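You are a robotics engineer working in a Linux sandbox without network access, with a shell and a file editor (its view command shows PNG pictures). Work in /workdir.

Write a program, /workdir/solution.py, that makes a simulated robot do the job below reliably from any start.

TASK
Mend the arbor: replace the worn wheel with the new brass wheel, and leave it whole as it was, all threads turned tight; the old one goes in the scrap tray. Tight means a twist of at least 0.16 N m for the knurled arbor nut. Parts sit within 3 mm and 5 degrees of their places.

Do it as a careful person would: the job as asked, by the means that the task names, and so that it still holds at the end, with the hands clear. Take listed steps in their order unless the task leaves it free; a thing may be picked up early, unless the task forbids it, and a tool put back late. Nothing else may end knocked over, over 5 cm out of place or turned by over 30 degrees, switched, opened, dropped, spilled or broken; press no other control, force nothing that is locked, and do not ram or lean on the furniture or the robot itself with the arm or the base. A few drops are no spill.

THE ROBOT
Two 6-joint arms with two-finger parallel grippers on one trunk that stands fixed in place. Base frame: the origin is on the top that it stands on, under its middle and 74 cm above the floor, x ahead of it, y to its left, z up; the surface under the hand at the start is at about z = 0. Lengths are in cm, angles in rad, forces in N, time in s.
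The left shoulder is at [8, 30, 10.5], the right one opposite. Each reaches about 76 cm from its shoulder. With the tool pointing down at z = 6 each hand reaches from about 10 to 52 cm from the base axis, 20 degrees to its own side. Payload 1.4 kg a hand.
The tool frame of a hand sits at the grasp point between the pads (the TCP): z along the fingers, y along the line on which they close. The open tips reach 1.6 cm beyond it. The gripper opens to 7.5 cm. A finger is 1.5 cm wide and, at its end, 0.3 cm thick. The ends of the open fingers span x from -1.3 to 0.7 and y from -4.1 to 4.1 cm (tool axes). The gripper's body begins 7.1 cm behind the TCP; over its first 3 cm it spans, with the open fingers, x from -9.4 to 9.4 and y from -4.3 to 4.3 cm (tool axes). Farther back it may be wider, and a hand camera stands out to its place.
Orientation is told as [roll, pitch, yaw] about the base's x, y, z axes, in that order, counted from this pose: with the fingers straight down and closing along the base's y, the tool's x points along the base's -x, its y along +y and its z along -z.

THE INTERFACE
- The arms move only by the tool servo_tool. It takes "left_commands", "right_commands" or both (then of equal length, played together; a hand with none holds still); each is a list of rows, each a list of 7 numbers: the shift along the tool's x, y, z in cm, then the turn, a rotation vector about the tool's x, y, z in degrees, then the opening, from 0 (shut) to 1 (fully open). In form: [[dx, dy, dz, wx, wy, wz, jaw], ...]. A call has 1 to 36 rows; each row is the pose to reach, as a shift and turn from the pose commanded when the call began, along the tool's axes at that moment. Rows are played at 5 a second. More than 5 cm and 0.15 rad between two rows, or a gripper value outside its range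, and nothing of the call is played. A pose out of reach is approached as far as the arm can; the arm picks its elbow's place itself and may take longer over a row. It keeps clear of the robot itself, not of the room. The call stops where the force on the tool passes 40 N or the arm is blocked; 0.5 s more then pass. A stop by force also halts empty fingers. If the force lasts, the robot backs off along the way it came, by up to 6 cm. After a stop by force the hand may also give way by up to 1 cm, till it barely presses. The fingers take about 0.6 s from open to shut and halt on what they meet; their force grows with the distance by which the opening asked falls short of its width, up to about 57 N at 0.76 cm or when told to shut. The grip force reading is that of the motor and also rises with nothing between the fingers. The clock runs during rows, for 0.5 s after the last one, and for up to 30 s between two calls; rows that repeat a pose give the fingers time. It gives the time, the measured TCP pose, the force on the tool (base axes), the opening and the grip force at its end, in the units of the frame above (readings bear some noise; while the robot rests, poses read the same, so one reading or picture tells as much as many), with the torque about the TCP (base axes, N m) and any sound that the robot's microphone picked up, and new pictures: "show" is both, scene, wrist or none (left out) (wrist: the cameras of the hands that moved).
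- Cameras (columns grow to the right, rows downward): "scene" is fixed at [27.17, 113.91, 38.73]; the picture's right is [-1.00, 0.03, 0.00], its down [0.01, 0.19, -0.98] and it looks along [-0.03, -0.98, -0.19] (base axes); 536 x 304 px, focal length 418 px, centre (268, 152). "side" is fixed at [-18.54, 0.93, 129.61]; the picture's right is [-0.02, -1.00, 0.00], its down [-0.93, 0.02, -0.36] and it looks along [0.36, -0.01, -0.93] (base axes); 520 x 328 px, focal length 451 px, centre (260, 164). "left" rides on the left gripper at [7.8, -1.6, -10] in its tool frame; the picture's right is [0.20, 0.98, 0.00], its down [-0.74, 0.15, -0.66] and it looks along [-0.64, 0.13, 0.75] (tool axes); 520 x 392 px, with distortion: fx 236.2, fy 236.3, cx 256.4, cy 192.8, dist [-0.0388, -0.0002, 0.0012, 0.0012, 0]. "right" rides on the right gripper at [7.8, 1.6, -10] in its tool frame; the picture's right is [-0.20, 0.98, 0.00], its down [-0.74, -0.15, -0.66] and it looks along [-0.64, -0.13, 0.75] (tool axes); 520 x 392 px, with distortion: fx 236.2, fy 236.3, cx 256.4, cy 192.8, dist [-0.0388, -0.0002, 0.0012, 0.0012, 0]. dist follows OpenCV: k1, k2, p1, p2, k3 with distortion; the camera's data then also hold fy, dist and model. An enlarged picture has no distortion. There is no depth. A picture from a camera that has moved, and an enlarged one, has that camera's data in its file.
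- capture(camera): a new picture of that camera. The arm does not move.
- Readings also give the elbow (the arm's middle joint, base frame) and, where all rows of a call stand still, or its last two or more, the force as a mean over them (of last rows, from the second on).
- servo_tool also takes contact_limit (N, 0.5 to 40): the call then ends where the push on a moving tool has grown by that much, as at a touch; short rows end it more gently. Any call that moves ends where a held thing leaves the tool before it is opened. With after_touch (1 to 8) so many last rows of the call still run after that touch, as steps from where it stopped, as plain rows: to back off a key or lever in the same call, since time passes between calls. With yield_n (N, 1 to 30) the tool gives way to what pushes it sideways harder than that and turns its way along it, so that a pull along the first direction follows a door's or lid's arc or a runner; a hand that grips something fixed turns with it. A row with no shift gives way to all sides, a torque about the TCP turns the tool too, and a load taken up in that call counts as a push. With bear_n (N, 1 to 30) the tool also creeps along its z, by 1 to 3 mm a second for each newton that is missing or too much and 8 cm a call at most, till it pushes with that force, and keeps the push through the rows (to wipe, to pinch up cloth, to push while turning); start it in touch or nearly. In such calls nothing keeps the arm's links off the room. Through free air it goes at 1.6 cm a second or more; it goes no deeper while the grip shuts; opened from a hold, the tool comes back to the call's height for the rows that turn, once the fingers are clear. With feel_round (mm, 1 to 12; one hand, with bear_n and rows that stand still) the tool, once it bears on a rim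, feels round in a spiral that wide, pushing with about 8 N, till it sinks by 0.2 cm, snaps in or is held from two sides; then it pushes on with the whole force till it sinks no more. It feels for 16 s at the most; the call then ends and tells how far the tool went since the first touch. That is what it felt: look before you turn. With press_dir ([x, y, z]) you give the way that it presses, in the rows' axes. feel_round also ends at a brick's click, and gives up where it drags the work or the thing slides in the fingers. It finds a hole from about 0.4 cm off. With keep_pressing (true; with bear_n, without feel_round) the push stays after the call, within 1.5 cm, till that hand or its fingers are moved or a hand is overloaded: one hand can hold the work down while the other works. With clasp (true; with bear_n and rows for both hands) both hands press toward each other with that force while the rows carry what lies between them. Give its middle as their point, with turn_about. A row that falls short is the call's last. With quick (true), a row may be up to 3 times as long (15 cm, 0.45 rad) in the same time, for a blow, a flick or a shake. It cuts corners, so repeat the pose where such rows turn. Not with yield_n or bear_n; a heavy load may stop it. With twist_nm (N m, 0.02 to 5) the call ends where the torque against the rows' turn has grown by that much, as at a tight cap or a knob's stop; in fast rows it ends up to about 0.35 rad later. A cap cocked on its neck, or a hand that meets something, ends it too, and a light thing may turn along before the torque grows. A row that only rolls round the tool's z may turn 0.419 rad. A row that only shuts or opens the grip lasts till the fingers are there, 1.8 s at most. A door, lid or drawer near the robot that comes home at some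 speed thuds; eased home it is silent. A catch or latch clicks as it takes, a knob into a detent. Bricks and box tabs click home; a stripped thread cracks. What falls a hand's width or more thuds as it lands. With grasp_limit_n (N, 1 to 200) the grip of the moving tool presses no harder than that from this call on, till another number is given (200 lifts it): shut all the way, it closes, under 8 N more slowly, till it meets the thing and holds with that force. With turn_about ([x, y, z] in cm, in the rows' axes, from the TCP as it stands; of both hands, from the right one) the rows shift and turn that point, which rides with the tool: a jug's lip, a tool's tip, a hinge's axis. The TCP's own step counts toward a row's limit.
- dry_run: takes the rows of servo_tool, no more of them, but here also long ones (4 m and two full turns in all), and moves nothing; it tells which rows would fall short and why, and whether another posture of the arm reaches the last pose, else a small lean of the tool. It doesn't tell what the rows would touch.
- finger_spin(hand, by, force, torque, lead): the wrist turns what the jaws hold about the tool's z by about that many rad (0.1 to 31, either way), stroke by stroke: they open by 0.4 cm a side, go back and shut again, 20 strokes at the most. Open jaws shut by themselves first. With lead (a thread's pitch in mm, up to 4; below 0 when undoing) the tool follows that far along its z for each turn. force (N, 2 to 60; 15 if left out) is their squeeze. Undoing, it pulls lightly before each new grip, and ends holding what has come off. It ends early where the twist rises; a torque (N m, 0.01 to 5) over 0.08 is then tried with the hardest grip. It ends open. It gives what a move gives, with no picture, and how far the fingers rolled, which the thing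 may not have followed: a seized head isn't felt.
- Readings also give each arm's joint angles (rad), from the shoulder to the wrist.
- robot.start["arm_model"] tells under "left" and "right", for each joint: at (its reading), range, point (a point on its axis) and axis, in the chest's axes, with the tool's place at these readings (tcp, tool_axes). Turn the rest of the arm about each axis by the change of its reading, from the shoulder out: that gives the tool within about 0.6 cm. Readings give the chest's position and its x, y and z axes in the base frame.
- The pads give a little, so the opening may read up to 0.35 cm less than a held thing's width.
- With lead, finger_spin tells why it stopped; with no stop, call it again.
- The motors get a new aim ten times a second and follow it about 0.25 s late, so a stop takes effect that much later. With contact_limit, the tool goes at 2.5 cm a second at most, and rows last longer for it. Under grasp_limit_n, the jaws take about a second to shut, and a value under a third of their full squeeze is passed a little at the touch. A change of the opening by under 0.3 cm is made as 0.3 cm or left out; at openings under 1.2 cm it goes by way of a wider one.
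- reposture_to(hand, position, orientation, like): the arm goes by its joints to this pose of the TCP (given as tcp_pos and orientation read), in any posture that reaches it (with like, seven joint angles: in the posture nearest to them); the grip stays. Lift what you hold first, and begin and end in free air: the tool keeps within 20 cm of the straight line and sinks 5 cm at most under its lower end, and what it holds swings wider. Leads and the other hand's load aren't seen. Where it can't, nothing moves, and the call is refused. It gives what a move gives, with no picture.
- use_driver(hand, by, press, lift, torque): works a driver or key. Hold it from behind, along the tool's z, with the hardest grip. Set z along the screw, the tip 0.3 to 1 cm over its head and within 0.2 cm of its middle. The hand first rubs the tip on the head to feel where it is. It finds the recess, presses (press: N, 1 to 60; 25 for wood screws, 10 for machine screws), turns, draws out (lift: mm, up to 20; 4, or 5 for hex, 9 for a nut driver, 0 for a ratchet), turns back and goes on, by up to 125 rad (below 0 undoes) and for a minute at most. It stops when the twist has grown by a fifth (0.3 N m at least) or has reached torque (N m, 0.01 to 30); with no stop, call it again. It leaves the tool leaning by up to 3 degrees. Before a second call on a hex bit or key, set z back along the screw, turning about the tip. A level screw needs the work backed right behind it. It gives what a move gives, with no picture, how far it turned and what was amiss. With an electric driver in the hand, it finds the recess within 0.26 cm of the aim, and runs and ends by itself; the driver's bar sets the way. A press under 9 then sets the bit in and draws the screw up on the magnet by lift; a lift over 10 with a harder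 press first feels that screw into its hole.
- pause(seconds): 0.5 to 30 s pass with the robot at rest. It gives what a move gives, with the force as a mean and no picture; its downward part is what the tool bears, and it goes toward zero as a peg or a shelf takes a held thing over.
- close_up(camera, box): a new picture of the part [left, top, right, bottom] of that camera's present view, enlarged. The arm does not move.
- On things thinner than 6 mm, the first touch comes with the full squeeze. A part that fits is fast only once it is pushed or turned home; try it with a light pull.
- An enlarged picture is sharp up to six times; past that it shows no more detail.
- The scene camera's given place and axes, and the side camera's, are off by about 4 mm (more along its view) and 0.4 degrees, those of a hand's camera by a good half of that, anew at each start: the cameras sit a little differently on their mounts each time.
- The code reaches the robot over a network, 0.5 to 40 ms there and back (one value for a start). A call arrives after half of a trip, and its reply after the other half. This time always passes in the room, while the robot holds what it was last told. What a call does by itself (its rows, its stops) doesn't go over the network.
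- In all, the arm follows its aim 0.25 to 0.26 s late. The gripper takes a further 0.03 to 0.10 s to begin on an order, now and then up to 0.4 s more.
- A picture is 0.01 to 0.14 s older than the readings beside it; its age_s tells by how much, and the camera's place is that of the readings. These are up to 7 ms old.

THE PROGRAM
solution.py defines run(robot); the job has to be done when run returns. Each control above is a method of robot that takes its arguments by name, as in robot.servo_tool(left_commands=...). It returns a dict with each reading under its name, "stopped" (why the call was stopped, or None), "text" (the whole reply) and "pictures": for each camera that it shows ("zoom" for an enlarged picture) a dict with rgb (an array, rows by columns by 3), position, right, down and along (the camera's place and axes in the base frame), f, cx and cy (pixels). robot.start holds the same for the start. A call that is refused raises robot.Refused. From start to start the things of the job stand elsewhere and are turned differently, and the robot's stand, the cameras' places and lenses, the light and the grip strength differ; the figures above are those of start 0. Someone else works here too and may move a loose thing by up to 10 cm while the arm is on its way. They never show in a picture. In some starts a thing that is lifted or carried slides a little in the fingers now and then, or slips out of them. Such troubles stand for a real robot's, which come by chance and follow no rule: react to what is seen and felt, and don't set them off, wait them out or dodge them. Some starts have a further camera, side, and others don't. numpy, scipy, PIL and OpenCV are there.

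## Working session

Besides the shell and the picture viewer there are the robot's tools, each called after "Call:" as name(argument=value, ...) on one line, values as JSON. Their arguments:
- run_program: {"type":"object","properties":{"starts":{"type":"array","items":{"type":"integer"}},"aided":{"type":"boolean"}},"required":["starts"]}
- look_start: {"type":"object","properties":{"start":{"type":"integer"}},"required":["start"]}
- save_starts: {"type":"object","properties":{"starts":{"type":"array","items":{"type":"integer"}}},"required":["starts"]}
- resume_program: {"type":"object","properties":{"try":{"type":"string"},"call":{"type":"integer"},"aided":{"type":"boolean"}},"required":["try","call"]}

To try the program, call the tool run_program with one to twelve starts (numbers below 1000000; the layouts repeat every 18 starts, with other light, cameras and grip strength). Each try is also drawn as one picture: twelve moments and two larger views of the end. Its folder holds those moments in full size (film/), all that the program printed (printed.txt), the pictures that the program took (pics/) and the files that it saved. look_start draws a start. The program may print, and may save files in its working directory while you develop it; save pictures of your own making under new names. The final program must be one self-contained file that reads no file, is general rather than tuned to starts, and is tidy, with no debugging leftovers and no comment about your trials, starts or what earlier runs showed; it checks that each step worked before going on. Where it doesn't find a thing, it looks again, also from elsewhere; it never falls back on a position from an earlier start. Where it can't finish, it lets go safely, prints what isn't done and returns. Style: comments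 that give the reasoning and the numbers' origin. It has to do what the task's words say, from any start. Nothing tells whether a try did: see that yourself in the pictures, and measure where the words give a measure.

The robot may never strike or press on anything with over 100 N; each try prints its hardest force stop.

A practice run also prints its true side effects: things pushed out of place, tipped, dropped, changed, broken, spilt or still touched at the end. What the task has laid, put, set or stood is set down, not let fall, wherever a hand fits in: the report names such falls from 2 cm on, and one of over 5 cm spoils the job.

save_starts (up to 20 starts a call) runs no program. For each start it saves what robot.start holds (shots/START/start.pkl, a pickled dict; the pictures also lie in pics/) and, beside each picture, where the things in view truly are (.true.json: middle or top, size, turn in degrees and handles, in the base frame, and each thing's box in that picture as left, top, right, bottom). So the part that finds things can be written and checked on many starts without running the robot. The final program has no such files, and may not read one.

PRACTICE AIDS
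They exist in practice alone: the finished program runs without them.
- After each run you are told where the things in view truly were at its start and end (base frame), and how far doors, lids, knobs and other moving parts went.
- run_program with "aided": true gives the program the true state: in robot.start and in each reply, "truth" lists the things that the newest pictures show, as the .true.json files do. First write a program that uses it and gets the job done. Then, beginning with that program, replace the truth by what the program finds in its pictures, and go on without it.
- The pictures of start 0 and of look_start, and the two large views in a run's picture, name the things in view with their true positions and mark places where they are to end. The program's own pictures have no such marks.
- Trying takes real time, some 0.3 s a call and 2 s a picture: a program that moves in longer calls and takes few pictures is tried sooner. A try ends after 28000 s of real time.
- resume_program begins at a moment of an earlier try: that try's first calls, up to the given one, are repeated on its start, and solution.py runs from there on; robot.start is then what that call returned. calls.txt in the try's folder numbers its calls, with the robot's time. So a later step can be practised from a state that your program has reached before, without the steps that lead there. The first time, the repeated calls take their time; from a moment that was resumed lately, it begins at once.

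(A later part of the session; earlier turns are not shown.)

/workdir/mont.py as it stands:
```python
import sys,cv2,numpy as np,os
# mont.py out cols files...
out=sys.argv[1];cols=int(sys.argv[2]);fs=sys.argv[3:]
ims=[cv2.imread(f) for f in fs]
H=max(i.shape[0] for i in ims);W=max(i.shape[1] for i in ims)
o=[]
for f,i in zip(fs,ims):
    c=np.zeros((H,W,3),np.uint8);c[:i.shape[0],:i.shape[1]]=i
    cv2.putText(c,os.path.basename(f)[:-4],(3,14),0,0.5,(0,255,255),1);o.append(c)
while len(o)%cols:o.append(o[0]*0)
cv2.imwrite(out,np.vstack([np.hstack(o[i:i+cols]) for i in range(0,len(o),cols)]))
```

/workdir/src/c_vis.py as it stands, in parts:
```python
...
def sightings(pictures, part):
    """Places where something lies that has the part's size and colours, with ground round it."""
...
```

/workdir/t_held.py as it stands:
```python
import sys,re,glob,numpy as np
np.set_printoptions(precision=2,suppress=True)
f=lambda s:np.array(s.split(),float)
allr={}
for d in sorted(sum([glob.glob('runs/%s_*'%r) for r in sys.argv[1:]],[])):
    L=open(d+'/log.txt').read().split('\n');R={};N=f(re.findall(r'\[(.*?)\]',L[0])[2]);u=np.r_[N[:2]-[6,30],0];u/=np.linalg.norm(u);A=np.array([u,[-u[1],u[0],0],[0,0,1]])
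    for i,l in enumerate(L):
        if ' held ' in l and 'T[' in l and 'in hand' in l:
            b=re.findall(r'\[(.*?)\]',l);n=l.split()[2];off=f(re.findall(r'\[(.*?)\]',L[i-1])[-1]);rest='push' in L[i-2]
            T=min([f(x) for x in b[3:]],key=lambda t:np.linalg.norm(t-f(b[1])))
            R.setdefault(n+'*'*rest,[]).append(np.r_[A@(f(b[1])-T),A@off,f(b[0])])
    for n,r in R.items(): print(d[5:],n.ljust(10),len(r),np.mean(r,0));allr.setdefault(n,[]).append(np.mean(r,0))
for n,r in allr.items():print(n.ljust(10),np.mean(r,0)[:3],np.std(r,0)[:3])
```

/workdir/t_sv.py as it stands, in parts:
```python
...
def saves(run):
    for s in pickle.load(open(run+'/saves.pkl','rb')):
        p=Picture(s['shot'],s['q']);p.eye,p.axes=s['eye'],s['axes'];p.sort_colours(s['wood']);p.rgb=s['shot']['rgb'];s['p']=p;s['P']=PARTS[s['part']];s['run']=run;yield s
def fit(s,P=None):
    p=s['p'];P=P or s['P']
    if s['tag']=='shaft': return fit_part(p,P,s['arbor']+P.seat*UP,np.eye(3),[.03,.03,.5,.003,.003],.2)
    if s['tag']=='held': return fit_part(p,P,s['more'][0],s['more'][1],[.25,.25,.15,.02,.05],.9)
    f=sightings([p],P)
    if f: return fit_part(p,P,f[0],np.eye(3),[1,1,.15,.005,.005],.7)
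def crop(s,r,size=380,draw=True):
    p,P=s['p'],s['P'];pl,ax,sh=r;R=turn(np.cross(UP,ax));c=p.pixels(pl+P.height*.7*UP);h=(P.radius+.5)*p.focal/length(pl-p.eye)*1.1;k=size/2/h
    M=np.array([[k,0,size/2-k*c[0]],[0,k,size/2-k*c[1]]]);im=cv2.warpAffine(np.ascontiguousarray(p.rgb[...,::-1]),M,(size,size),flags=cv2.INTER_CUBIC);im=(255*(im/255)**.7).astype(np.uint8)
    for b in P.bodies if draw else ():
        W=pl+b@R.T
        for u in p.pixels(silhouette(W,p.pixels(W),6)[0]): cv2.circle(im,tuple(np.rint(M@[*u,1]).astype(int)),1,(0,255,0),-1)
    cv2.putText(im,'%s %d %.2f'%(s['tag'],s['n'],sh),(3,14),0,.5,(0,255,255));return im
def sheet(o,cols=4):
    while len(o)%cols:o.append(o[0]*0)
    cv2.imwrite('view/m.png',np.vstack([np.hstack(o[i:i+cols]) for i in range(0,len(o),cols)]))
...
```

Call:
run_program(starts=[3,4,5,7,8,9,10,11,12,16,17], aided=true)

```text
start 3: the program crashed; ended at 501 s after 302 calls; force stops 0; side effects: none; picture: runs/019_start3/film.png
truly, at the start (base frame, cm): steel wire wheel middle [31.5, 5.0, 6.5], turned -90.0 degrees; brass wheel middle [10.9, 1.5, 0.6], turned 103.0 degrees; stripping disc middle [31.5, 5.0, 11.4], turned -90.0 degrees; arbor flange middle [31.5, 5.0, 12.5], turned -90.0 degrees; knurled arbor nut middle [31.5, 5.0, 13.8], turned -90.0 degrees; worn wheel middle [31.5, 5.0, 8.9], turned -90.0 degrees; scrap top [35.1, -16.5, 0.4], turned -67.0 degrees; pedal body middle [40.5, 30.5, 3.9], turned -90.0 degrees; pedal dust cap middle [32.5, 28.2, 1.1], turned -90.0 degrees; knurled axle nut middle [32.5, 34.5, 0.6], turned -90.0 degrees; small green bearing middle [26.0, 34.5, 1.7], turned -90.0 degrees; scrap tray middle [35.1, -16.5, 1.4], turned -67.0 degrees; large red bearing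 middle [26.0, 40.0, 1.7], turned -90.0 degrees; pedal reflector middle [26.0, 45.6, 3.7], turned -90.0 degrees; pedal reflector middle [26.0, 49.2, 3.7], turned -90.0 degrees; pedal parts board middle [26.0, 51.0, 1.2], turned -90.0 degrees
truly, at the end (base frame, cm): steel wire wheel middle [31.5, 5.0, 6.5], turned -90.0 degrees; brass wheel middle [10.9, 1.5, 0.6], turned 103.0 degrees; stripping disc middle [26.1, -5.5, 0.7], turned -108.0 degrees; arbor flange middle [29.9, 18.5, 0.5], turned -71.0 degrees; knurled arbor nut middle [20.2, 0.5, 0.9], turned -33.0 degrees; worn wheel middle [31.5, 5.0, 8.9], turned -90.0 degrees; scrap top [35.1, -16.5, 0.4], turned -67.0 degrees; scrap tray middle [35.1, -16.5, 1.4], turned -67.0 degrees; arbor leaflet middle [55.1, -2.8, 13.3], turned -91.0 degrees; pedal dust cap middle [32.5, 28.2, 1.1], turned -90.0 degrees; pedal body middle [40.5, 30.5, 3.9], turned -90.0 degrees; knurled axle nut middle [32.5, 34.5, 0.6], turned -90.0 degrees; small green bearing middle [26.0, 34.5, 1.7], turned -90.0 degrees; large red bearing middle [26.0, 40.0, 1.7], turned -90.0 degrees; pedal reflector middle [26.0, 45.6, 3.7], turned -90.0 degrees
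Trying again with the spacer: stopped in row 6 (left hand): the held thing left the tool; the commanded pose is now the measured one
Trying again with the spacer: the fingers closed to 1.0 cm, not on the spacer
Trying again with the spacer: the fingers closed to 1.0 cm, not on the spacer
Trying again with the spacer: the fingers closed to 1.0 cm, not on the spacer
Trying again with the spacer: the fingers closed to 1.0 cm, not on the spacer
Traceback (most recent call last):
  File "solution.py", line 1132, in attempt
    return step(part)
  File "solution.py", line 1050, in park
    self.get(part)
    ~~~~~~~~^^^^^^
  File "solution.py", line 1047, in get
    self.lift_off(part, height, pitch)
    ~~~~~~~~~~~~~^^^^^^^^^^^^^^^^^^^^^
  File "solution.py", line 904, in lift_off
    self.grip(part)
    ~~~~~~~~~^^^^^^
  File "solution.py", line 778, in grip
    raise Mishap("the fingers closed to %.1f cm, not on the %s" % (self.arm.width, part.name))
<run_path>.Mishap: the fingers closed to 1.0 cm, not on the spacer

During handling of the above exception, another exception occurred:

Traceback (most recent call last):
  File "solution.py", line 1197, in run
    try: _run(_S['rb'])
         ~~~~^^^^^^^^^^
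  File "solution.py", line 1150, in run
    mender.attempt(step, part)
    ~~~~~~~~~~~~~~^^^^^^^^^^^^
  File "solution.py", line 1136, in attempt
    MISHAP()
    ~~~~~~^^
  File "solution.py", line 1187, in MISHAP
    if _S['mish'] > MAXMISHAP: raise SystemError('dev stop')
                               ^^^^^^^^^^^^^^^^^^^^^^^^^^^^^
SystemError: dev stop

start 4: the program ran to its end; ended at 868 s after 470 calls; force stops 0; side effects: none; picture: runs/019_start4/film.png
truly, at the start (base frame, cm): steel wire wheel middle [31.5, 10.0, 6.5], turned -90.0 degrees; brass wheel middle [24.6, 17.9, 0.6], turned -31.0 degrees; stripping disc middle [31.5, 10.0, 11.4], turned -90.0 degrees; arbor flange middle [31.5, 10.0, 12.5], turned -90.0 degrees; knurled arbor nut middle [31.5, 10.0, 13.8], turned -90.0 degrees; worn wheel middle [31.5, 10.0, 8.9], turned -90.0 degrees; scrap top [20.7, -6.7, 0.4], turned -59.0 degrees; pedal body middle [40.5, 35.5, 3.9], turned -90.0 degrees; pedal dust cap middle [32.5, 33.2, 1.1], turned -90.0 degrees; knurled axle nut middle [32.5, 39.5, 0.6], turned -90.0 degrees; small green bearing middle [26.0, 39.5, 1.7], turned -90.0 degrees; large red bearing middle [26.0, 45.0, 1.7], turned -90.0 degrees; pedal reflector middle [26.0, 50.6, 3.7], turned -90.0 degrees; arbor leaflet middle [51.8, 2.6, 13.3], turned -107.0 degrees; scrap tray middle [20.7, -6.7, 1.4], turned -59.0 degrees; pedal parts board middle [26.0, 56.0, 1.2], turned -90.0 degrees
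truly, at the end (base frame, cm): steel wire wheel middle [31.5, 10.0, 6.5], turned -90.0 degrees; brass wheel middle [31.5, 10.0, 8.9], turned -107.0 degrees; stripping disc middle [31.5, 10.0, 11.4], turned -90.0 degrees; arbor flange middle [31.5, 10.0, 12.5], turned -74.0 degrees; knurled arbor nut middle [31.5, 10.0, 13.8], turned 22.0 degrees; worn wheel middle [20.5, -6.4, 1.0], turned -120.0 degrees; scrap top [20.7, -6.7, 0.4], turned -59.0 degrees; pedal dust cap middle [32.5, 33.2, 1.1], turned -90.0 degrees; pedal body middle [40.5, 35.5, 3.9], turned -90.0 degrees; small green bearing middle [26.0, 39.5, 1.7], turned -90.0 degrees; knurled axle nut middle [32.5, 39.5, 0.6], turned -90.0 degrees; large red bearing middle [26.0, 45.0, 1.7], turned -90.0 degrees; pedal reflector middle [26.0, 50.6, 3.7], turned -90.0 degrees; pedal reflector middle [26.0, 54.2, 3.7], turned -90.0 degrees; scrap tray middle [20.7, -6.7, 1.4], turned -59.0 degrees; pedal reflector middle [26.0, 57.8, 3.7], turned -90.0 degrees

start 5: the program ran to its end; ended at 882 s after 488 calls; force stops 0; side effects: none; picture: runs/019_start5/film.png
truly, at the start (base frame, cm): steel wire wheel middle [31.5, 5.0, 6.5], turned -90.0 degrees; brass wheel middle [30.8, 18.0, 0.6], turned -129.0 degrees; stripping disc middle [31.5, 5.0, 11.4], turned -90.0 degrees; arbor flange middle [31.5, 5.0, 12.5], turned -90.0 degrees; knurled arbor nut middle [31.5, 5.0, 13.8], turned -90.0 degrees; worn wheel middle [31.5, 5.0, 8.9], turned -90.0 degrees; scrap top [32.4, -15.1, 0.4], turned -116.0 degrees; pedal body middle [40.5, 30.5, 3.9], turned -90.0 degrees; pedal dust cap middle [32.5, 28.2, 1.1], turned -90.0 degrees; knurled axle nut middle [32.5, 34.5, 0.6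], turned -90.0 degrees; small green bearing middle [26.0, 34.5, 1.7], turned -90.0 degrees; scrap tray middle [32.4, -15.1, 1.4], turned -116.0 degrees; large red bearing middle [26.0, 40.0, 1.7], turned -90.0 degrees; pedal reflector middle [26.0, 45.6, 3.7], turned -90.0 degrees; pedal reflector middle [26.0, 49.2, 3.7], turned -90.0 degrees; pedal parts board middle [26.0, 51.0, 1.2], turned -90.0 degrees
truly, at the end (base frame, cm): steel wire wheel middle [31.5, 5.0, 6.5], turned -90.0 degrees; brass wheel middle [31.5, 5.0, 8.9], turned -162.0 degrees; stripping disc middle [31.5, 5.0, 11.4], turned -60.0 degrees; arbor flange middle [31.5, 5.0, 12.5], turned -84.0 degrees; knurled arbor nut middle [31.5, 5.0, 13.8], turned 31.0 degrees; worn wheel middle [32.4, -15.0, 1.0], turned -98.0 degrees; scrap top [32.4, -15.1, 0.4], turned -116.0 degrees; pedal body middle [40.5, 30.5, 3.9], turned -90.0 degrees; pedal dust cap middle [32.5, 28.2, 1.1], turned -90.0 degrees; scrap tray middle [32.4, -15.1, 1.4], turned -116.0 degrees; small green bearing middle [26.0, 34.5, 1.7], turned -90.0 degrees; knurled axle nut middle [32.5, 34.5, 0.6], turned -90.0 degrees; large red bearing middle [26.0, 40.0, 1.7], turned -90.0 degrees; pedal reflector middle [26.0, 45.6, 3.7], turned -90.0 degrees; pedal reflector middle [26.0, 49.2, 3.7], turned -90.0 degrees; pedal reflector middle [26.0, 52.8, 3.7], turned -90.0 degrees

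start 7: the program ran to its end; ended at 879 s after 485 calls; force stops 0; side effects: none; picture: runs/019_start7/film.png
truly, at the start (base frame, cm): steel wire wheel middle [31.5, 10.0, 6.5], turned -90.0 degrees; brass wheel middle [22.9, 29.0, 0.6], turned -26.0 degrees; stripping disc middle [31.5, 10.0, 11.4], turned -90.0 degrees; arbor flange middle [31.5, 10.0, 12.5], turned -90.0 degrees; knurled arbor nut middle [31.5, 10.0, 13.8], turned -90.0 degrees; worn wheel middle [31.5, 10.0, 8.9], turned -90.0 degrees; scrap top [21.9, -6.5, 0.4], turned -89.0 degrees; pedal body middle [40.5, 35.5, 3.9], turned -90.0 degrees; pedal dust cap middle [32.5, 33.2, 1.1], turned -90.0 degrees; knurled axle nut middle [32.5, 39.5, 0.6], turned -90.0 degrees; small green bearing middle [26.0, 39.5, 1.7], turned -90.0 degrees; large red bearing middle [26.0, 45.0, 1.7], turned -90.0 degrees; pedal reflector middle [26.0, 50.6, 3.7], turned -90.0 degrees; arbor leaflet middle [51.0, -2.9, 13.3], turned -77.0 degrees; pedal reflector middle [26.0, 54.2, 3.7], turned -90.0 degrees; scrap tray middle [21.9, -6.5, 1.4], turned -89.0 degrees
truly, at the end (base frame, cm): steel wire wheel middle [31.5, 10.0, 6.5], turned -91.0 degrees; brass wheel middle [31.5, 10.0, 8.9], turned -149.0 degrees; stripping disc middle [31.5, 10.0, 11.4], turned -41.0 degrees; arbor flange middle [31.5, 10.0, 12.5], turned -57.0 degrees; knurled arbor nut middle [31.5, 10.0, 13.8], turned 35.0 degrees; worn wheel middle [21.8, -6.2, 1.0], turned -135.0 degrees; scrap top [21.9, -6.5, 0.4], turned -89.0 degrees; pedal dust cap middle [32.5, 33.2, 1.1], turned -90.0 degrees; pedal body middle [40.5, 35.5, 3.9], turned -90.0 degrees; small green bearing middle [26.0, 39.5,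 1.7], turned -90.0 degrees; knurled axle nut middle [32.5, 39.5, 0.6], turned -90.0 degrees; large red bearing middle [26.0, 45.0, 1.7], turned -90.0 degrees; pedal reflector middle [26.0, 50.6, 3.7], turned -90.0 degrees; arbor leaflet middle [51.4, -3.7, 13.3], turned -78.0 degrees; pedal reflector middle [26.0, 54.2, 3.7], turned -90.0 degrees; scrap tray middle [21.9, -6.5, 1.4], turned -89.0 degrees

start 8: the program ran to its end; ended at 872 s after 478 calls; force stops 0; side effects: none; picture: runs/019_start8/film.png
truly, at the start (base frame, cm): arbor flange middle [31.5, 5.0, 5.5], turned -90.0 degrees; steel wire wheel middle [31.5, 5.0, 6.5], turned -90.0 degrees; arbor spacer middle [31.5, 5.0, 7.7], turned -90.0 degrees; brass wheel middle [14.6, 3.8, 0.6], turned 102.0 degrees; arbor spacer middle [31.5, 5.0, 10.1], turned -90.0 degrees; stripping disc middle [31.5, 5.0, 11.4], turned -90.0 degrees; arbor flange middle [31.5, 5.0, 12.5], turned -90.0 degrees; knurled arbor nut middle [31.5, 5.0, 13.8], turned -90.0 degrees; worn wheel middle [31.5, 5.0, 8.9], turned -90.0 degrees; scrap top [22.7, -11.5, 0.4], turned -57.0 degrees; pedal body middle [40.5, 30.5, 3.9], turned -90.0 degrees; pedal dust cap middle [32.5, 28.2, 1.1], turned -90.0 degrees; knurled axle nut middle [32.5, 34.5, 0.6], turned -90.0 degrees; small green bearing middle [26.0, 34.5, 1.7], turned -90.0 degrees; large red bearing middle [26.0, 40.0, 1.7], turned -90.0 degrees; scrap tray middle [22.7, -11.5, 1.4], turned -57.0 degrees
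truly, at the end (base frame, cm): arbor flange middle [31.5, 5.0, 5.5], turned -90.0 degrees; steel wire wheel middle [31.5, 5.0, 6.5], turned -90.0 degrees; arbor spacer middle [31.5, 5.0, 7.7], turned -90.0 degrees; brass wheel middle [31.5, 5.0, 8.9], turned 148.0 degrees; arbor spacer middle [31.5, 5.0, 10.1], turned -65.0 degrees; stripping disc middle [31.5, 5.0, 11.4], turned -100.0 degrees; arbor flange middle [31.5, 5.0, 12.5], turned -90.0 degrees; knurled arbor nut middle [31.5, 5.0, 13.8], turned 42.0 degrees; worn wheel middle [22.4, -11.1, 1.0], turned -114.0 degrees; scrap top [22.7, -11.5, 0.4], turned -57.0 degrees; pedal dust cap middle [32.5, 28.2, 1.1], turned -90.0 degrees; pedal body middle [40.5, 30.5, 3.9], turned -90.0 degrees; small green bearing middle [26.0, 34.5, 1.7], turned -90.0 degrees; knurled axle nut middle [32.5, 34.5, 0.6], turned -90.0 degrees; large red bearing middle [26.0, 40.0, 1.7], turned -90.0 degrees; pedal reflector middle [26.0, 45.6, 3.7], turned -90.0 degrees

start 9: the program ran to its end; ended at 850 s after 468 calls; force stops 0; side effects: none; picture: runs/019_start9/film.png
truly, at the start (base frame, cm): arbor flange middle [26.5, 5.0, 5.5], turned -90.0 degrees; steel wire wheel middle [26.5, 5.0, 6.5], turned -90.0 degrees; arbor spacer middle [26.5, 5.0, 7.7], turned -90.0 degrees; brass wheel middle [16.2, 14.4, 0.6], turned 110.0 degrees; arbor spacer middle [26.5, 5.0, 10.1], turned -90.0 degrees; stripping disc middle [26.5, 5.0, 11.4], turned -90.0 degrees; arbor flange middle [26.5, 5.0, 12.5], turned -90.0 degrees; knurled arbor nut middle [26.5, 5.0, 13.8], turned -90.0 degrees; worn wheel middle [26.5, 5.0, 8.9], turned -90.0 degrees; scrap top [18.0, -8.3, 0.4], turned -73.0 degrees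; pedal body middle [35.5, 30.5, 3.9], turned -90.0 degrees; pedal dust cap middle [27.5, 28.2, 1.1], turned -90.0 degrees; knurled axle nut middle [27.5, 34.5, 0.6], turned -90.0 degrees; pedal reflector middle [21.0, 45.6, 3.7], turned -90.0 degrees; pedal leaflet middle [57.4, 51.0, 13.3], turned -90.0 degrees; pedal reflector middle [21.0, 49.2, 3.7], turned -90.0 degrees
truly, at the end (base frame, cm): arbor flange middle [26.5, 5.0, 5.5], turned -90.0 degrees; steel wire wheel middle [26.5, 5.0, 6.5], turned -90.0 degrees; arbor spacer middle [26.5, 5.0, 7.7], turned -90.0 degrees; brass wheel middle [26.5, 5.0, 8.9], turned 102.0 degrees; arbor spacer middle [26.5, 5.0, 10.1], turned -96.0 degrees; stripping disc middle [26.5, 5.0, 11.4], turned -72.0 degrees; arbor flange middle [26.5, 5.0, 12.5], turned -115.0 degrees; knurled arbor nut middle [26.5, 5.0, 13.8], turned 26.0 degrees; worn wheel middle [17.9, -7.9, 1.0], turned -112.0 degrees; scrap top [18.0, -8.3, 0.4], turned -73.0 degrees; pedal body middle [35.5, 30.5, 3.9], turned -90.0 degrees; pedal dust cap middle [27.5, 28.2, 1.1], turned -90.0 degrees; knurled axle nut middle [27.5, 34.5, 0.6], turned -90.0 degrees; small green bearing middle [21.0, 34.5, 1.7], turned -90.0 degrees; arbor leaflet middle [47.5, -1.2, 13.3], turned -76.0 degrees; pedal parts board middle [21.0, 51.0, 1.2], turned -90.0 degrees

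start 10: the program ran to its end; ended at 848 s after 456 calls; force stops 0; side effects: none; picture: runs/019_start10/film.png
truly, at the start (base frame, cm): steel wire wheel middle [31.5, 10.0, 6.5], turned -90.0 degrees; brass wheel middle [39.4, 19.4, 0.6], turned 93.0 degrees; stripping disc middle [31.5, 10.0, 11.4], turned -90.0 degrees; arbor flange middle [31.5, 10.0, 12.5], turned -90.0 degrees; knurled arbor nut middle [31.5, 10.0, 13.8], turned -90.0 degrees; worn wheel middle [31.5, 10.0, 8.9], turned -90.0 degrees; pedal body middle [40.5, 35.5, 3.9], turned -90.0 degrees; pedal dust cap middle [32.5, 33.2, 1.1], turned -90.0 degrees; knurled axle nut middle [32.5, 39.5, 0.6], turned -90.0 degrees; small green bearing middle [26.0, 39.5, 1.7], turned -90.0 degrees; large red bearing middle [26.0, 45.0, 1.7], turned -90.0 degrees; pedal reflector middle [26.0, 50.6, 3.7], turned -90.0 degrees; scrap tray middle [31.2, -6.3, 1.4], turned -118.0 degrees; arbor leaflet middle [58.8, 7.3, 13.3], turned -101.0 degrees; pedal reflector middle [26.0, 54.2, 3.7], turned -90.0 degrees; pedal parts board middle [26.0, 56.0, 1.2], turned -90.0 degrees
truly, at the end (base frame, cm): steel wire wheel middle [31.5, 10.0, 6.5], turned -90.0 degrees; arbor spacer middle [31.5, 10.0, 7.7], turned -90.0 degrees; brass wheel middle [31.5, 10.0, 8.9], turned 70.0 degrees; stripping disc middle [31.5, 10.0, 11.4], turned -91.0 degrees; arbor flange middle [31.5, 10.0, 12.5], turned -88.0 degrees; knurled arbor nut middle [31.5, 10.0, 13.8], turned 32.0 degrees; worn wheel middle [31.4, -6.3, 1.0], turned -107.0 degrees; scrap top [31.2, -6.3, 0.4], turned -118.0 degrees; pedal dust cap middle [32.5, 33.2, 1.1], turned -90.0 degrees; pedal body middle [40.5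, 35.5, 3.9], turned -90.0 degrees; small green bearing middle [26.0, 39.5, 1.7], turned -90.0 degrees; knurled axle nut middle [32.5, 39.5, 0.6], turned -90.0 degrees; large red bearing middle [26.0, 45.0, 1.7], turned -90.0 degrees; pedal reflector middle [26.0, 50.6, 3.7], turned -90.0 degrees; scrap tray middle [31.2, -6.3, 1.4], turned -118.0 degrees; pedal reflector middle [26.0, 54.2, 3.7], turned -90.0 degrees

start 11: the program ran to its end; ended at 890 s after 514 calls; force stops 0; side effects: none; picture: runs/019_start11/film.png
truly, at the start (base frame, cm): arbor flange middle [31.5, 10.0, 5.5], turned -90.0 degrees; steel wire wheel middle [31.5, 10.0, 6.5], turned -90.0 degrees; arbor spacer middle [31.5, 10.0, 7.7], turned -90.0 degrees; brass wheel middle [40.0, 1.1, 0.6], turned -4.0 degrees; arbor spacer middle [31.5, 10.0, 10.1], turned -90.0 degrees; stripping disc middle [31.5, 10.0, 11.4], turned -90.0 degrees; arbor flange middle [31.5, 10.0, 12.5], turned -90.0 degrees; knurled arbor nut middle [31.5, 10.0, 13.8], turned -90.0 degrees; worn wheel middle [31.5, 10.0, 8.9], turned -90.0 degrees; scrap top [21.1, -7.2, 0.4], turned -66.0 degrees; pedal body middle [40.5, 35.5, 3.9], turned -90.0 degrees; pedal dust cap middle [32.5, 33.2, 1.1], turned -90.0 degrees; knurled axle nut middle [32.5, 39.5, 0.6], turned -90.0 degrees; small green bearing middle [26.0, 39.5, 1.7], turned -90.0 degrees; pedal reflector middle [26.0, 50.6, 3.7], turned -90.0 degrees; scrap tray middle [21.1, -7.2, 1.4], turned -66.0 degrees
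truly, at the end (base frame, cm): arbor flange middle [31.5, 10.0, 5.5], turned -90.0 degrees; steel wire wheel middle [31.5, 10.0, 6.5], turned -90.0 degrees; arbor spacer middle [31.5, 10.0, 7.7], turned -90.0 degrees; brass wheel middle [31.5, 10.0, 8.9], turned -48.0 degrees; arbor spacer middle [31.5, 10.0, 10.1], turned -93.0 degrees; stripping disc middle [31.5, 10.0, 11.4], turned -91.0 degrees; arbor flange middle [31.5, 10.0, 12.5], turned -88.0 degrees; knurled arbor nut middle [31.5, 10.0, 13.8], turned 44.0 degrees; worn wheel middle [20.9, -6.7, 1.0], turned -121.0 degrees; scrap top [21.1, -7.2, 0.4], turned -66.0 degrees; pedal dust cap middle [32.5, 33.2, 1.1], turned -90.0 degrees; pedal body middle [40.5, 35.5, 3.9], turned -90.0 degrees; small green bearing middle [26.0, 39.5, 1.7], turned -90.0 degrees; knurled axle nut middle [32.5, 39.5, 0.6], turned -90.0 degrees; pedal reflector middle [26.0, 50.6, 3.7], turned -90.0 degrees; scrap tray middle [21.1, -7.2, 1.4], turned -66.0 degrees

start 12: the program ran to its end; ended at 915 s after 538 calls; force stops 0; side effects: none; picture: runs/019_start12/film.png
truly, at the start (base frame, cm): steel wire wheel middle [26.5, 5.0, 6.5], turned -90.0 degrees; brass wheel middle [20.8, 17.1, 0.6], turned -137.0 degrees; stripping disc middle [26.5, 5.0, 11.4], turned -90.0 degrees; arbor flange middle [26.5, 5.0, 12.5], turned -90.0 degrees; knurled arbor nut middle [26.5, 5.0, 13.8], turned -90.0 degrees; worn wheel middle [26.5, 5.0, 8.9], turned -90.0 degrees; scrap top [26.3, -9.9, 0.4], turned -71.0 degrees; pedal body middle [35.5, 30.5, 3.9], turned -90.0 degrees; pedal dust cap middle [27.5, 28.2, 1.1], turned -90.0 degrees; pedal reflector middle [21.0, 45.6, 3.7], turned -90.0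 degrees; scrap tray middle [26.3, -9.9, 1.4], turned -71.0 degrees; pedal leaflet middle [57.4, 51.0, 13.3], turned -90.0 degrees; pedal reflector middle [21.0, 49.2, 3.7], turned -90.0 degrees; arbor leaflet middle [46.1, 0.6, 13.3], turned -89.0 degrees; pedal parts board middle [21.0, 51.0, 1.2], turned -90.0 degrees; pedal reflector middle [21.0, 52.8, 3.7], turned -90.0 degrees
truly, at the end (base frame, cm): steel wire wheel middle [26.5, 5.0, 6.5], turned -90.0 degrees; brass wheel middle [26.5, 5.0, 8.9], turned -54.0 degrees; stripping disc middle [26.5, 5.0, 11.4], turned -94.0 degrees; arbor flange middle [26.5, 5.0, 12.5], turned -89.0 degrees; knurled arbor nut middle [26.5, 5.0, 13.8], turned 38.0 degrees; worn wheel middle [26.2, -9.4, 1.0], turned -87.0 degrees; scrap top [26.3, -9.9, 0.4], turned -71.0 degrees; pedal body middle [35.5, 30.5, 3.9], turned -90.0 degrees; pedal dust cap middle [27.5, 28.2, 1.1], turned -90.0 degrees; pedal reflector middle [21.0, 45.6, 3.7], turned -90.0 degrees; scrap tray middle [26.3, -9.9, 1.4], turned -71.0 degrees; pedal reflector middle [21.0, 49.2, 3.7], turned -90.0 degrees; pedal reflector middle [21.0, 52.8, 3.7], turned -90.0 degrees; arbor leaflet middle [46.1, 0.6, 13.3], turned -89.0 degrees; pedal parts board middle [21.0, 51.0, 1.2], turned -90.0 degrees; pedal reflector middle [21.0, 56.4, 3.7], turned -90.0 degrees

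start 16: the program ran to its end; ended at 867 s after 478 calls; force stops 0; side effects: none; picture: runs/019_start16/film.png
truly, at the start (base frame, cm): arbor flange middle [26.5, 5.0, 5.5], turned -90.0 degrees; steel wire wheel middle [26.5, 5.0, 6.5], turned -90.0 degrees; arbor spacer middle [26.5, 5.0, 7.7], turned -90.0 degrees; brass wheel middle [35.5, 8.4, 0.6], turned -8.0 degrees; arbor spacer middle [26.5, 5.0, 10.1], turned -90.0 degrees; stripping disc middle [26.5, 5.0, 11.4], turned -90.0 degrees; arbor flange middle [26.5, 5.0, 12.5], turned -90.0 degrees; knurled arbor nut middle [26.5, 5.0, 13.8], turned -90.0 degrees; worn wheel middle [26.5, 5.0, 8.9], turned -90.0 degrees; scrap top [20.5, -9.7, 0.4], turned -116.0 degrees; pedal body middle [35.5, 30.5, 3.9], turned -90.0 degrees; pedal dust cap middle [27.5, 28.2, 1.1], turned -90.0 degrees; pedal reflector middle [21.0, 45.6, 3.7], turned -90.0 degrees; pedal leaflet middle [57.4, 51.0, 13.3], turned -90.0 degrees; pedal reflector middle [21.0, 49.2, 3.7], turned -90.0 degrees; arbor leaflet middle [51.5, 3.0, 13.3], turned -89.0 degrees
truly, at the end (base frame, cm): arbor flange middle [26.5, 5.0, 5.5], turned -90.0 degrees; steel wire wheel middle [26.5, 5.0, 6.5], turned -90.0 degrees; arbor spacer middle [26.5, 5.0, 7.7], turned -90.0 degrees; brass wheel middle [26.5, 5.0, 8.9], turned 23.0 degrees; arbor spacer middle [26.5, 5.0, 10.1], turned -89.0 degrees; stripping disc middle [26.5, 5.0, 11.4], turned -70.0 degrees; arbor flange middle [26.5, 5.0, 12.5], turned -87.0 degrees; knurled arbor nut middle [26.5, 5.0, 13.8], turned 38.0 degrees; worn wheel middle [20.8, -9.4, 1.0], turned -109.0 degrees; scrap top [20.5, -9.7, 0.4], turned -116.0 degrees; pedal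 body middle [35.5, 30.5, 3.9], turned -90.0 degrees; pedal dust cap middle [27.5, 28.2, 1.1], turned -90.0 degrees; pedal reflector middle [21.0, 45.6, 3.7], turned -90.0 degrees; pedal reflector middle [21.0, 49.2, 3.7], turned -90.0 degrees; scrap tray middle [20.5, -9.7, 1.4], turned -116.0 degrees; pedal reflector middle [21.0, 52.8, 3.7], turned -90.0 degrees

start 17: the program crashed; ended at 752 s after 471 calls; force stops 0; side effects: none; picture: runs/019_start17/film.png
truly, at the start (base frame, cm): arbor flange middle [31.5, 10.0, 5.5], turned -90.0 degrees; steel wire wheel middle [31.5, 10.0, 6.5], turned -90.0 degrees; brass wheel middle [37.1, 1.1, 0.6], turned -127.0 degrees; stripping disc middle [31.5, 10.0, 11.4], turned -90.0 degrees; arbor flange middle [31.5, 10.0, 12.5], turned -90.0 degrees; knurled arbor nut middle [31.5, 10.0, 13.8], turned -90.0 degrees; worn wheel middle [31.5, 10.0, 8.9], turned -90.0 degrees; scrap top [22.3, -9.8, 0.4], turned -90.0 degrees; pedal body middle [40.5, 35.5, 3.9], turned -90.0 degrees; pedal dust cap middle [32.5, 33.2, 1.1], turned -90.0 degrees; knurled axle nut middle [32.5, 39.5, 0.6], turned -90.0 degrees; small green bearing middle [26.0, 39.5, 1.7], turned -90.0 degrees; large red bearing middle [26.0, 45.0, 1.7], turned -90.0 degrees; pedal reflector middle [26.0, 50.6, 3.7], turned -90.0 degrees; scrap tray middle [22.3, -9.8, 1.4], turned -90.0 degrees; arbor leaflet middle [59.0, -4.4, 13.3], turned -81.0 degrees
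truly, at the end (base frame, cm): arbor flange middle [31.5, 10.0, 5.5], turned -90.0 degrees; steel wire wheel middle [31.5, 10.0, 6.5], turned -90.0 degrees; brass wheel middle [31.5, 10.0, 8.9], turned 149.0 degrees; stripping disc middle [31.5, 10.0, 11.4], turned -91.0 degrees; arbor flange middle [31.5, 10.0, 12.5], turned -89.0 degrees; knurled arbor nut middle [28.0, 31.7, 0.9], turned 47.0 degrees; worn wheel middle [22.1, -9.4, 1.0], turned -134.0 degrees; scrap top [22.3, -9.8, 0.4], turned -90.0 degrees; pedal reflector middle [26.4, 61.4, 3.7], turned -88.0 degrees; pedal reflector middle [26.6, 57.8, 3.7], turned -87.0 degrees; pedal parts board middle [26.6, 56.0, 1.2], turned -87.0 degrees; pedal reflector middle [26.9, 50.6, 3.7], turned -87.0 degrees; large red bearing middle [27.2, 45.0, 1.7], turned -87.0 degrees; small green bearing middle [27.4, 39.5, 1.7], turned -89.0 degrees; knurled axle nut middle [32.5, 39.5, 0.6], turned -90.0 degrees; scrap tray middle [22.3, -9.8, 1.4], turned -90.0 degrees
Trying again with the nut: the fingers closed to 0.0 cm, not on the nut
Trying again with the nut: the fingers closed to 0.0 cm, not on the nut
Trying again with the nut: the fingers closed to 0.0 cm, not on the nut
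Trying again with the nut: the nut slipped
Trying again with the nut: the nut slipped
Traceback (most recent call last):
  File "solution.py", line 1132, in attempt
    return step(part)
  File "solution.py", line 1109, in fasten
    self.pick_up(part)
    ~~~~~~~~~~~~^^^^^^
  File "solution.py", line 987, in pick_up
    raise Mishap("the %s slipped" % part.name)
<run_path>.Mishap: the nut slipped

During handling of the above exception, another exception occurred:

Traceback (most recent call last):
  File "solution.py", line 1197, in run
    try: _run(_S['rb'])
         ~~~~^^^^^^^^^^
  File "solution.py", line 1150, in run
    mender.attempt(step, part)
    ~~~~~~~~~~~~~~^^^^^^^^^^^^
  File "solution.py", line 1136, in attempt
    MISHAP()
    ~~~~~~^^
  File "solution.py", line 1187, in MISHAP
    if _S['mish'] > MAXMISHAP: raise SystemError('dev stop')
                               ^^^^^^^^^^^^^^^^^^^^^^^^^^^^^
SystemError: dev stop
```

```bash
cd /workdir && grep -B3 -A8 -m1 MISHAP runs/019_start3/log.txt | cut -c1-260; sed -n '/== fasten/,$p' runs/019_start17/log.txt | cut -c1-200 | head -14; python3 t_held.py 019 | tail -9; grep -h push runs/019*/log.txt | awk '{printf "%s ", $6}'; echo; grep -h pull runs/019*/log.txt | awk '{printf "%s ", $3}'; echo; for d in runs/019*; do grep tighten $d/log.txt | awk '{printf "%s%s ", $4, $(NF-1)}'; echo; done; cat m.sh
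```

```text
229/409s   lifted spacer 2.23 T[31.5  5.1 14.9] y-88 t1
230/409s   spot [23.  11.5  0. ] -40 3.8 128
234/416s   bare 1.0
235/418s MISHAP spacer stopped in row 6 (left hand): the held thing left the tool; the commanded pose is now the measured one [22.69 11.78  4.46] T[21.  13.1  0. ] y-133 t0
237/421s   now nutT[20.2   0.5   0.05] y-33 t0 flanT[29.9  18.5   0.05] y-71 t0 striT[26.1  -5.5   0.05] y-108 t0 spacT[21.  13.1  0. ] y-133 t0 wornT[31.5  5.   8.3] y-90 t0 brasT[10.9  1.5  0. ] y103 t0
237/421s ['attempt', 'park', 'lay_down', 'set_down', 'line', 'glide', '_play2', 'play']
245/430s    plate [-2. -0. -1. -0. -0.  0.] [0.59] [0.05 0.04 0.02]
245/430s   shaft spacer [0.68 0.71 0.64 0.58 0.56 0.46] [(9.14, 0.34), (9.9, 0.49), (9.9, 0.46), (10.39, 0.45), (11.02, 0.43)] 
251/439s MISHAP spacer the fingers closed to 1.0 cm, not on the spacer [32.71  4.38 10.68] 
253/442s   now nutT[20.2   0.5   0.05] y-33 t0 flanT[29.9  18.5   0.05] y-71 t0 striT[26.1  -5.5   0.05] y-108 t0 spac wornT[31.5  5.   8.3] y-90 t0 brasT[10.9  1.5  0. ] y103 t0
253/442s ['attempt', 'park', 'get', 'lift_off', 'grip']
261/449s    plate [-1. -0. -1. -0. -1.  0.] [0.58] [0.03 0.01 0.03]
348/589s == fasten nut
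349/589s   attitude [30.5 22.   1.2] 0 12 0.1
356/596s   attitude [27.25 30.    1.2 ] 60 12 1.3
380/623s   sightings nut [array([27.25, 31.25,  0.  ])]
381/623s   attitude [27.25 31.25  1.2 ] 75 12 1.8
388/631s   attitude [24.5  64.75  1.2 ] 45 12 8.3
394/642s   close nut [24.5  64.75  0.  ] [23.5  64.75  0.  ] [23.44 64.8   0.02] [-0.  0.  1.] 0.48 T[28.   31.7   0.05] y47 t0
399/650s MISHAP nut the fingers closed to 0.0 cm, not on the nut [25.18 65.18  2.42] T[28.   31.7   0.05] y47 t0
401/653s   now nutT[28.   31.7   0.05] y47 t0 flanT[31.5  10.   12.05] y-89 t0 striT[31.5  10.   10.75] y-91 t0 spac wornT[22.1 -9.4  0.4] y-134 t0 brasT[31.5 10.   8.3] y149 t0
401/653s ['attempt', 'fasten', 'pick_up', 'grip']
405/656s   attitude [23.44 64.8   1.2 ] 45 12 8.6
411/664s   close nut [23.44 64.8   0.  ] [23.75 64.75  0.  ] [23.81 64.67  0.01] [0. 0. 1.] 0.46 T[28.   31.7   0.05] y47 t0
416/672s MISHAP nut the fingers closed to 0.0 cm, not on the nut [25.28 65.18  2.43] T[28.   31.7   0.05] y47 t0
418/675s   now nutT[28.   31.7   0.05] y47 t0 flanT[31.5  10.   12.05] y-89 t0 striT[31.5  10.   10.75] y-91 t0 spac wornT[22.1 -9.4  0.4] y-134 t0 brasT[31.5 10.   8.3] y149 t0
019_start9 nut*       1 [ 0.04  0.02  0.02  0.04  0.06 -0.01  0.07  0.1   0.  ]
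brass      [0.02 0.02 0.13] [0.06 0.05 0.05]
spacer     [0.01 0.05 0.07] [0.07 0.04 0.06]
stripping  [0.08 0.04 0.02] [0.03 0.03 0.03]
flange     [0.06 0.01 0.03] [0.05 0.03 0.06]
nut        [ 0.06  0.03 -0.02] [0.03 0.03 0.03]
spacer*    [ 0.13  0.03 -0.03] [0. 0. 0.]
nut*       [0.04 0.04 0.02] [0.01 0.03 0.  ]
flange*    [ 0.06 -0.01  0.02] [0. 0. 0.]
0.91 0.86 0.98 0.99 0.55 1.09 0.07 0.07 0.06 ] 1.05 1.03 0.58 0.97 0.86 0.94 1.04 0.14 0.5 1.14 1.0 0.94 0.82 0.11 0.49 0.96 0.98 0.9 1.01 1.15 0.96 1.07 1.09 0.5 1.13 0.99 0.99 0.04 1.05 0.51 1.04 0.92 1.01 0.89 0.04 0.48 0.93 0.99 1.02 0.8 0.42 1.17 0.92 1.07 1.06 0.06 0.5 
0.08 0.67 0.53 0.53 0.03 0.61 0.04 0.63 0.05 0.59 0.6 0.64 0.01 0.6 0.02 0.68 0.56 
0.14y32 0.18y32 0.3y32 0.43y32 0.55y32 
0.08y44 0.18y44 0.32y44 0.39y44 0.43y44 0.39y44 0.4y44 0.38y44 0.33y44 0.29y44 0.26y44 0.16y44 0.15y44 0.23y44 0.24y44 0.28y44 0.38y44 0.44y44 0.49y44 
0.05y-112 0.05y-112 0.06y-113 0.12y-114 0.1y-115 0.09y-115 0.08y-116 0.11y-117 0.07y-118 0.09y-119 0.08y-119 0.07y-120 0.05y-121 0.08y-122 0.12y-123 0.06y-123 0.07y-124 0.1y-125 0.09y-126 0.07y-126 0.11y-127 0.1y-128 0.1y-129 0.07y-129 0.07y-130 0.09y-131 0.06y-132 0.07y-133 0.06y-133 0.09y-134 0.07y-135 0.07y-136 0.04y-136 0.07y-137 0.05y-138 0.11y-139 0.07y-139 0.06y-140 0.07y-141 0.1y-142 0.11y-142 0.1y-143 0.07y-144 0.08y-145 0.1y-145 0.12y-146 0.09y-147 0.08y-148 0.09y-149 0.11y38 0.17y38 0.35y38 0.25y38 0.27y38 0.32y38 0.42y38 0.44y38 0.51y38 
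0.11y38 0.18y38 0.28y38 0.25y38 0.28y38 0.12y38 0.24y38 0.3y38 0.32y38 0.38y38 0.42y38 0.38y38 0.49y38 


0.08y22 0.15y22 0.17y22 0.2y22 0.25y22 0.32y22 0.39y22 0.37y22 0.44y22 0.52y22 
0.07y31 0.16y31 0.32y31 0.43y31 0.53y31 
0.1y35 0.21y35 0.37y35 0.4y35 0.5y35 
0.03y42 0.12y42 0.25y42 0.3y42 0.27y42 0.26y42 0.15y42 0.21y42 0.29y42 0.31y42 0.44y42 0.42y42 0.47y42 
0.1y26 0.18y26 0.29y26 0.45y26 0.53y26 
#!/bin/bash
# m.sh cols scale [run] [grep pattern]
R=${3:-$(ls -d runs/* | tail -1)}
python3 mont.py view/m.png $1 $(ls $R/pics/*.png | grep -v /000_ | grep -E "${4:-.}")
python3 -c "
import cv2
i=cv2.imread('view/m.png');cv2.imwrite('view/m.png',cv2.resize(i,None,fx=$2,fy=$2,interpolation=cv2.INTER_AREA))"
```

View /workdir/runs/019_start17/film.png

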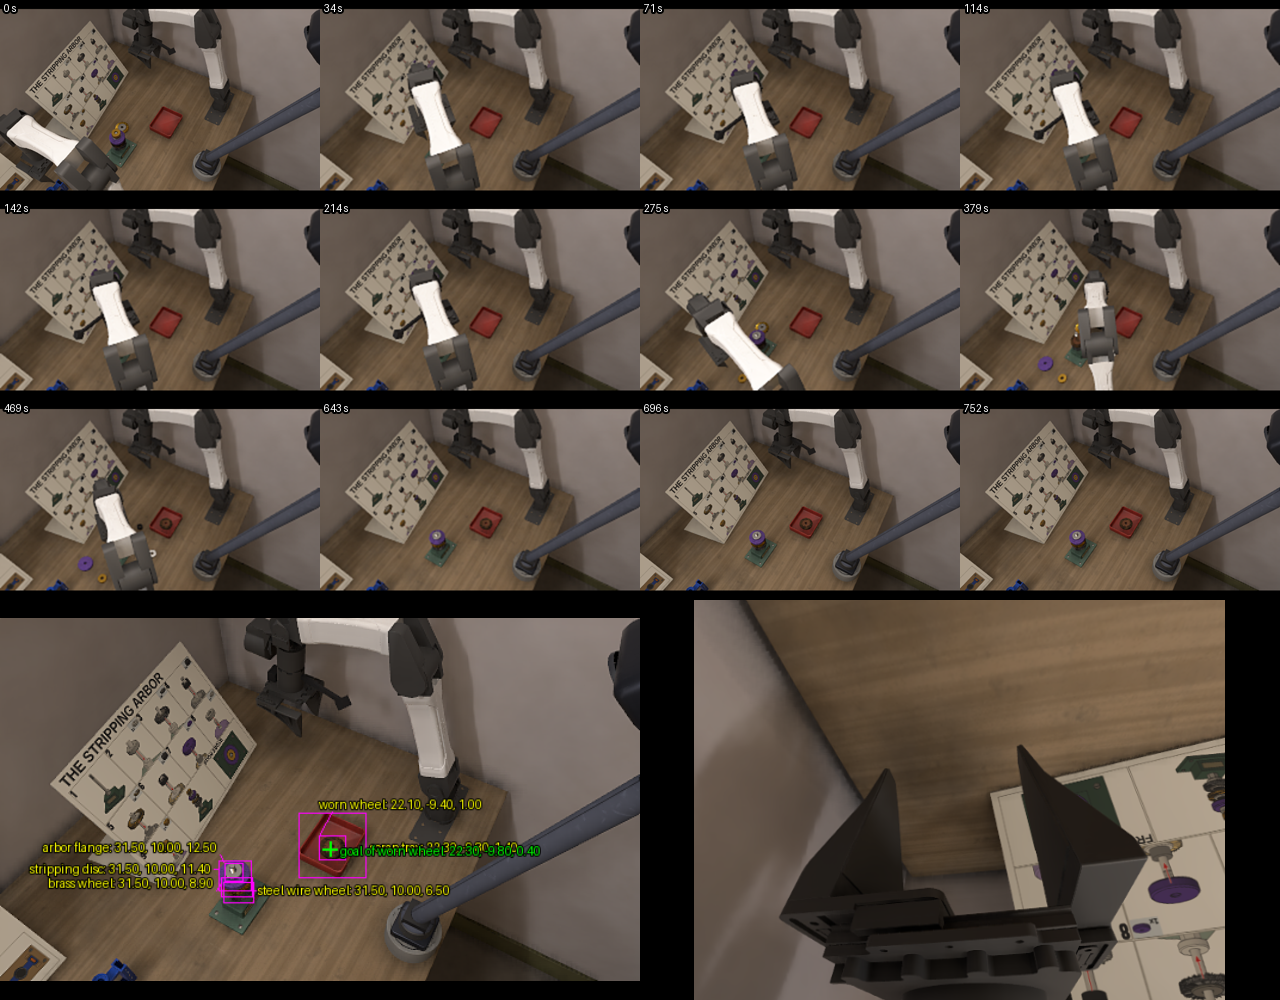

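```bash
cd /workdir && cat > t_show.py <<'EOF'
from t_sv import *
o=[]
for a in sys.argv[1:]:
  r,pat=a.split(':')
  for s in saves('runs/'+r):
    if re.search(pat,'%s %s %d'%(s['tag'],s['part'],s['n'])):
        p=s['p'];im=np.ascontiguousarray(p.rgb[...,::-1]);cv2.putText(im,'%s %s %d'%(s['tag'],s['part'],s['n']),(3,14),0,.5,(0,255,255));o.append(im);print(s['n'],sightings([p],s['P'])[:3],s['truth'])
sheet(o[:9],3)
EOF
python3 t_show.py '019_start17:table nut 3' '019_start3:shaft spacer 2[24]'
```

```text
355 [] T[-3.1  20.5   0.05] y47 t0
363 [] T[-3.5  21.7   0.05] y47 t0
387 [] T[-3.5  21.7   0.05] y47 t0
394 [array([23.5 , 64.75,  0.  ])] T[-3.5  21.7   0.05] y47 t0
245 [array([ 33.25, -12.25,   0.  ]), array([ 35.5, -24.5,   0. ]), array([37., -1.,  0.])] 
```

View /workdir/view/m.png

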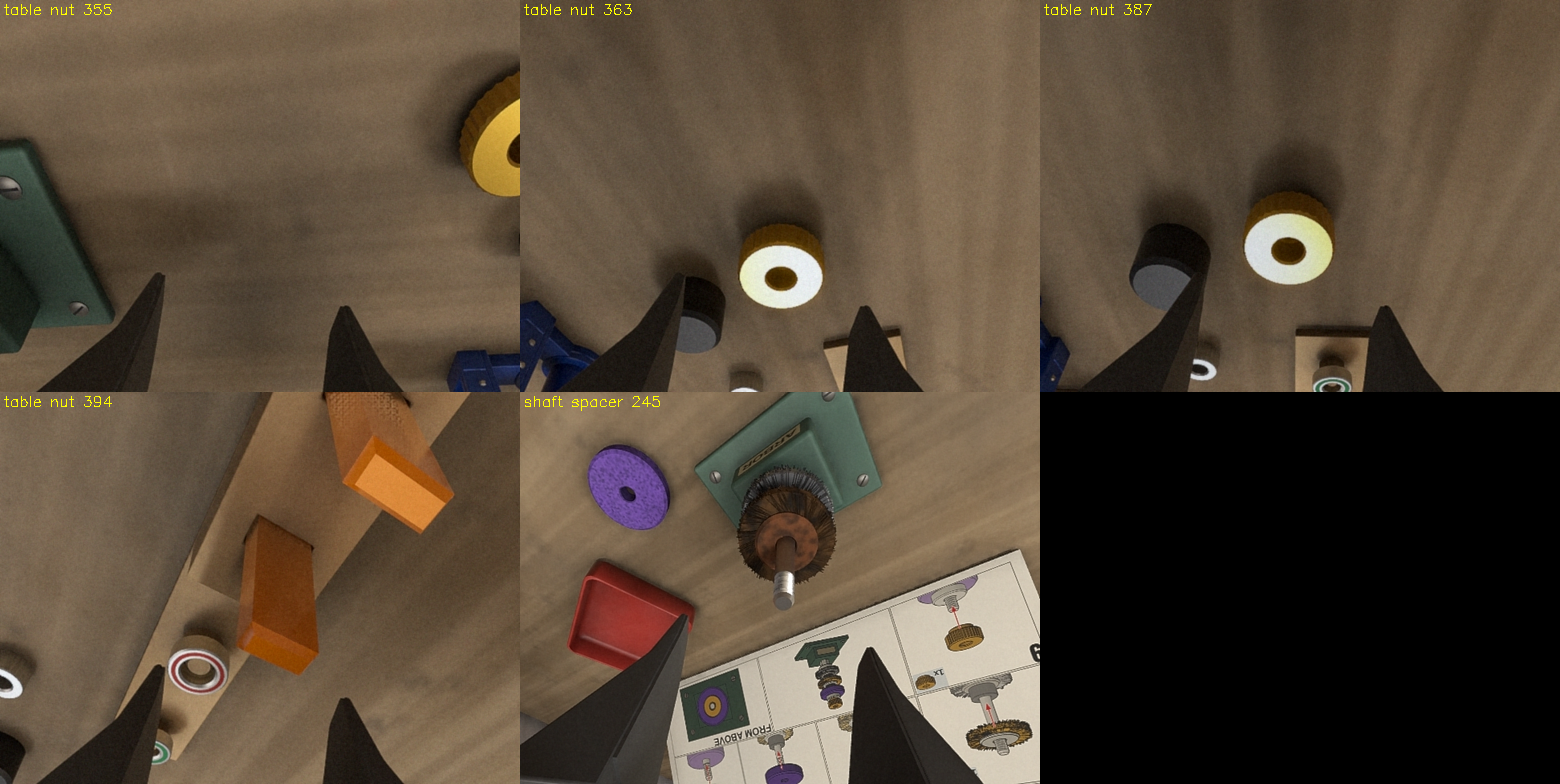

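```bash
cd /workdir && cat > t_all.py <<'EOF'
from t_sv import *
o={}
for r in sorted(sum([glob.glob('runs/%s_*'%x) for x in sys.argv[2:]],[])):
  seen=set()
  for s in saves(r):
    k=s['tag']+' '+s['part']
    if re.search(sys.argv[1],k) and k not in seen:
        seen.add(k);f=fit(s)
        if f:o.setdefault(k,[]).append(crop(s,f,110,False))
n=max(map(len,o.values()))
sheet(sum([v+[v[0]*0]*(n-len(v)) for v in o.values()],[]),n)
EOF
python3 t_all.py 'table|shaft (spacer|flange|worn|nut)' 017 019
```

```text
(no output)
```

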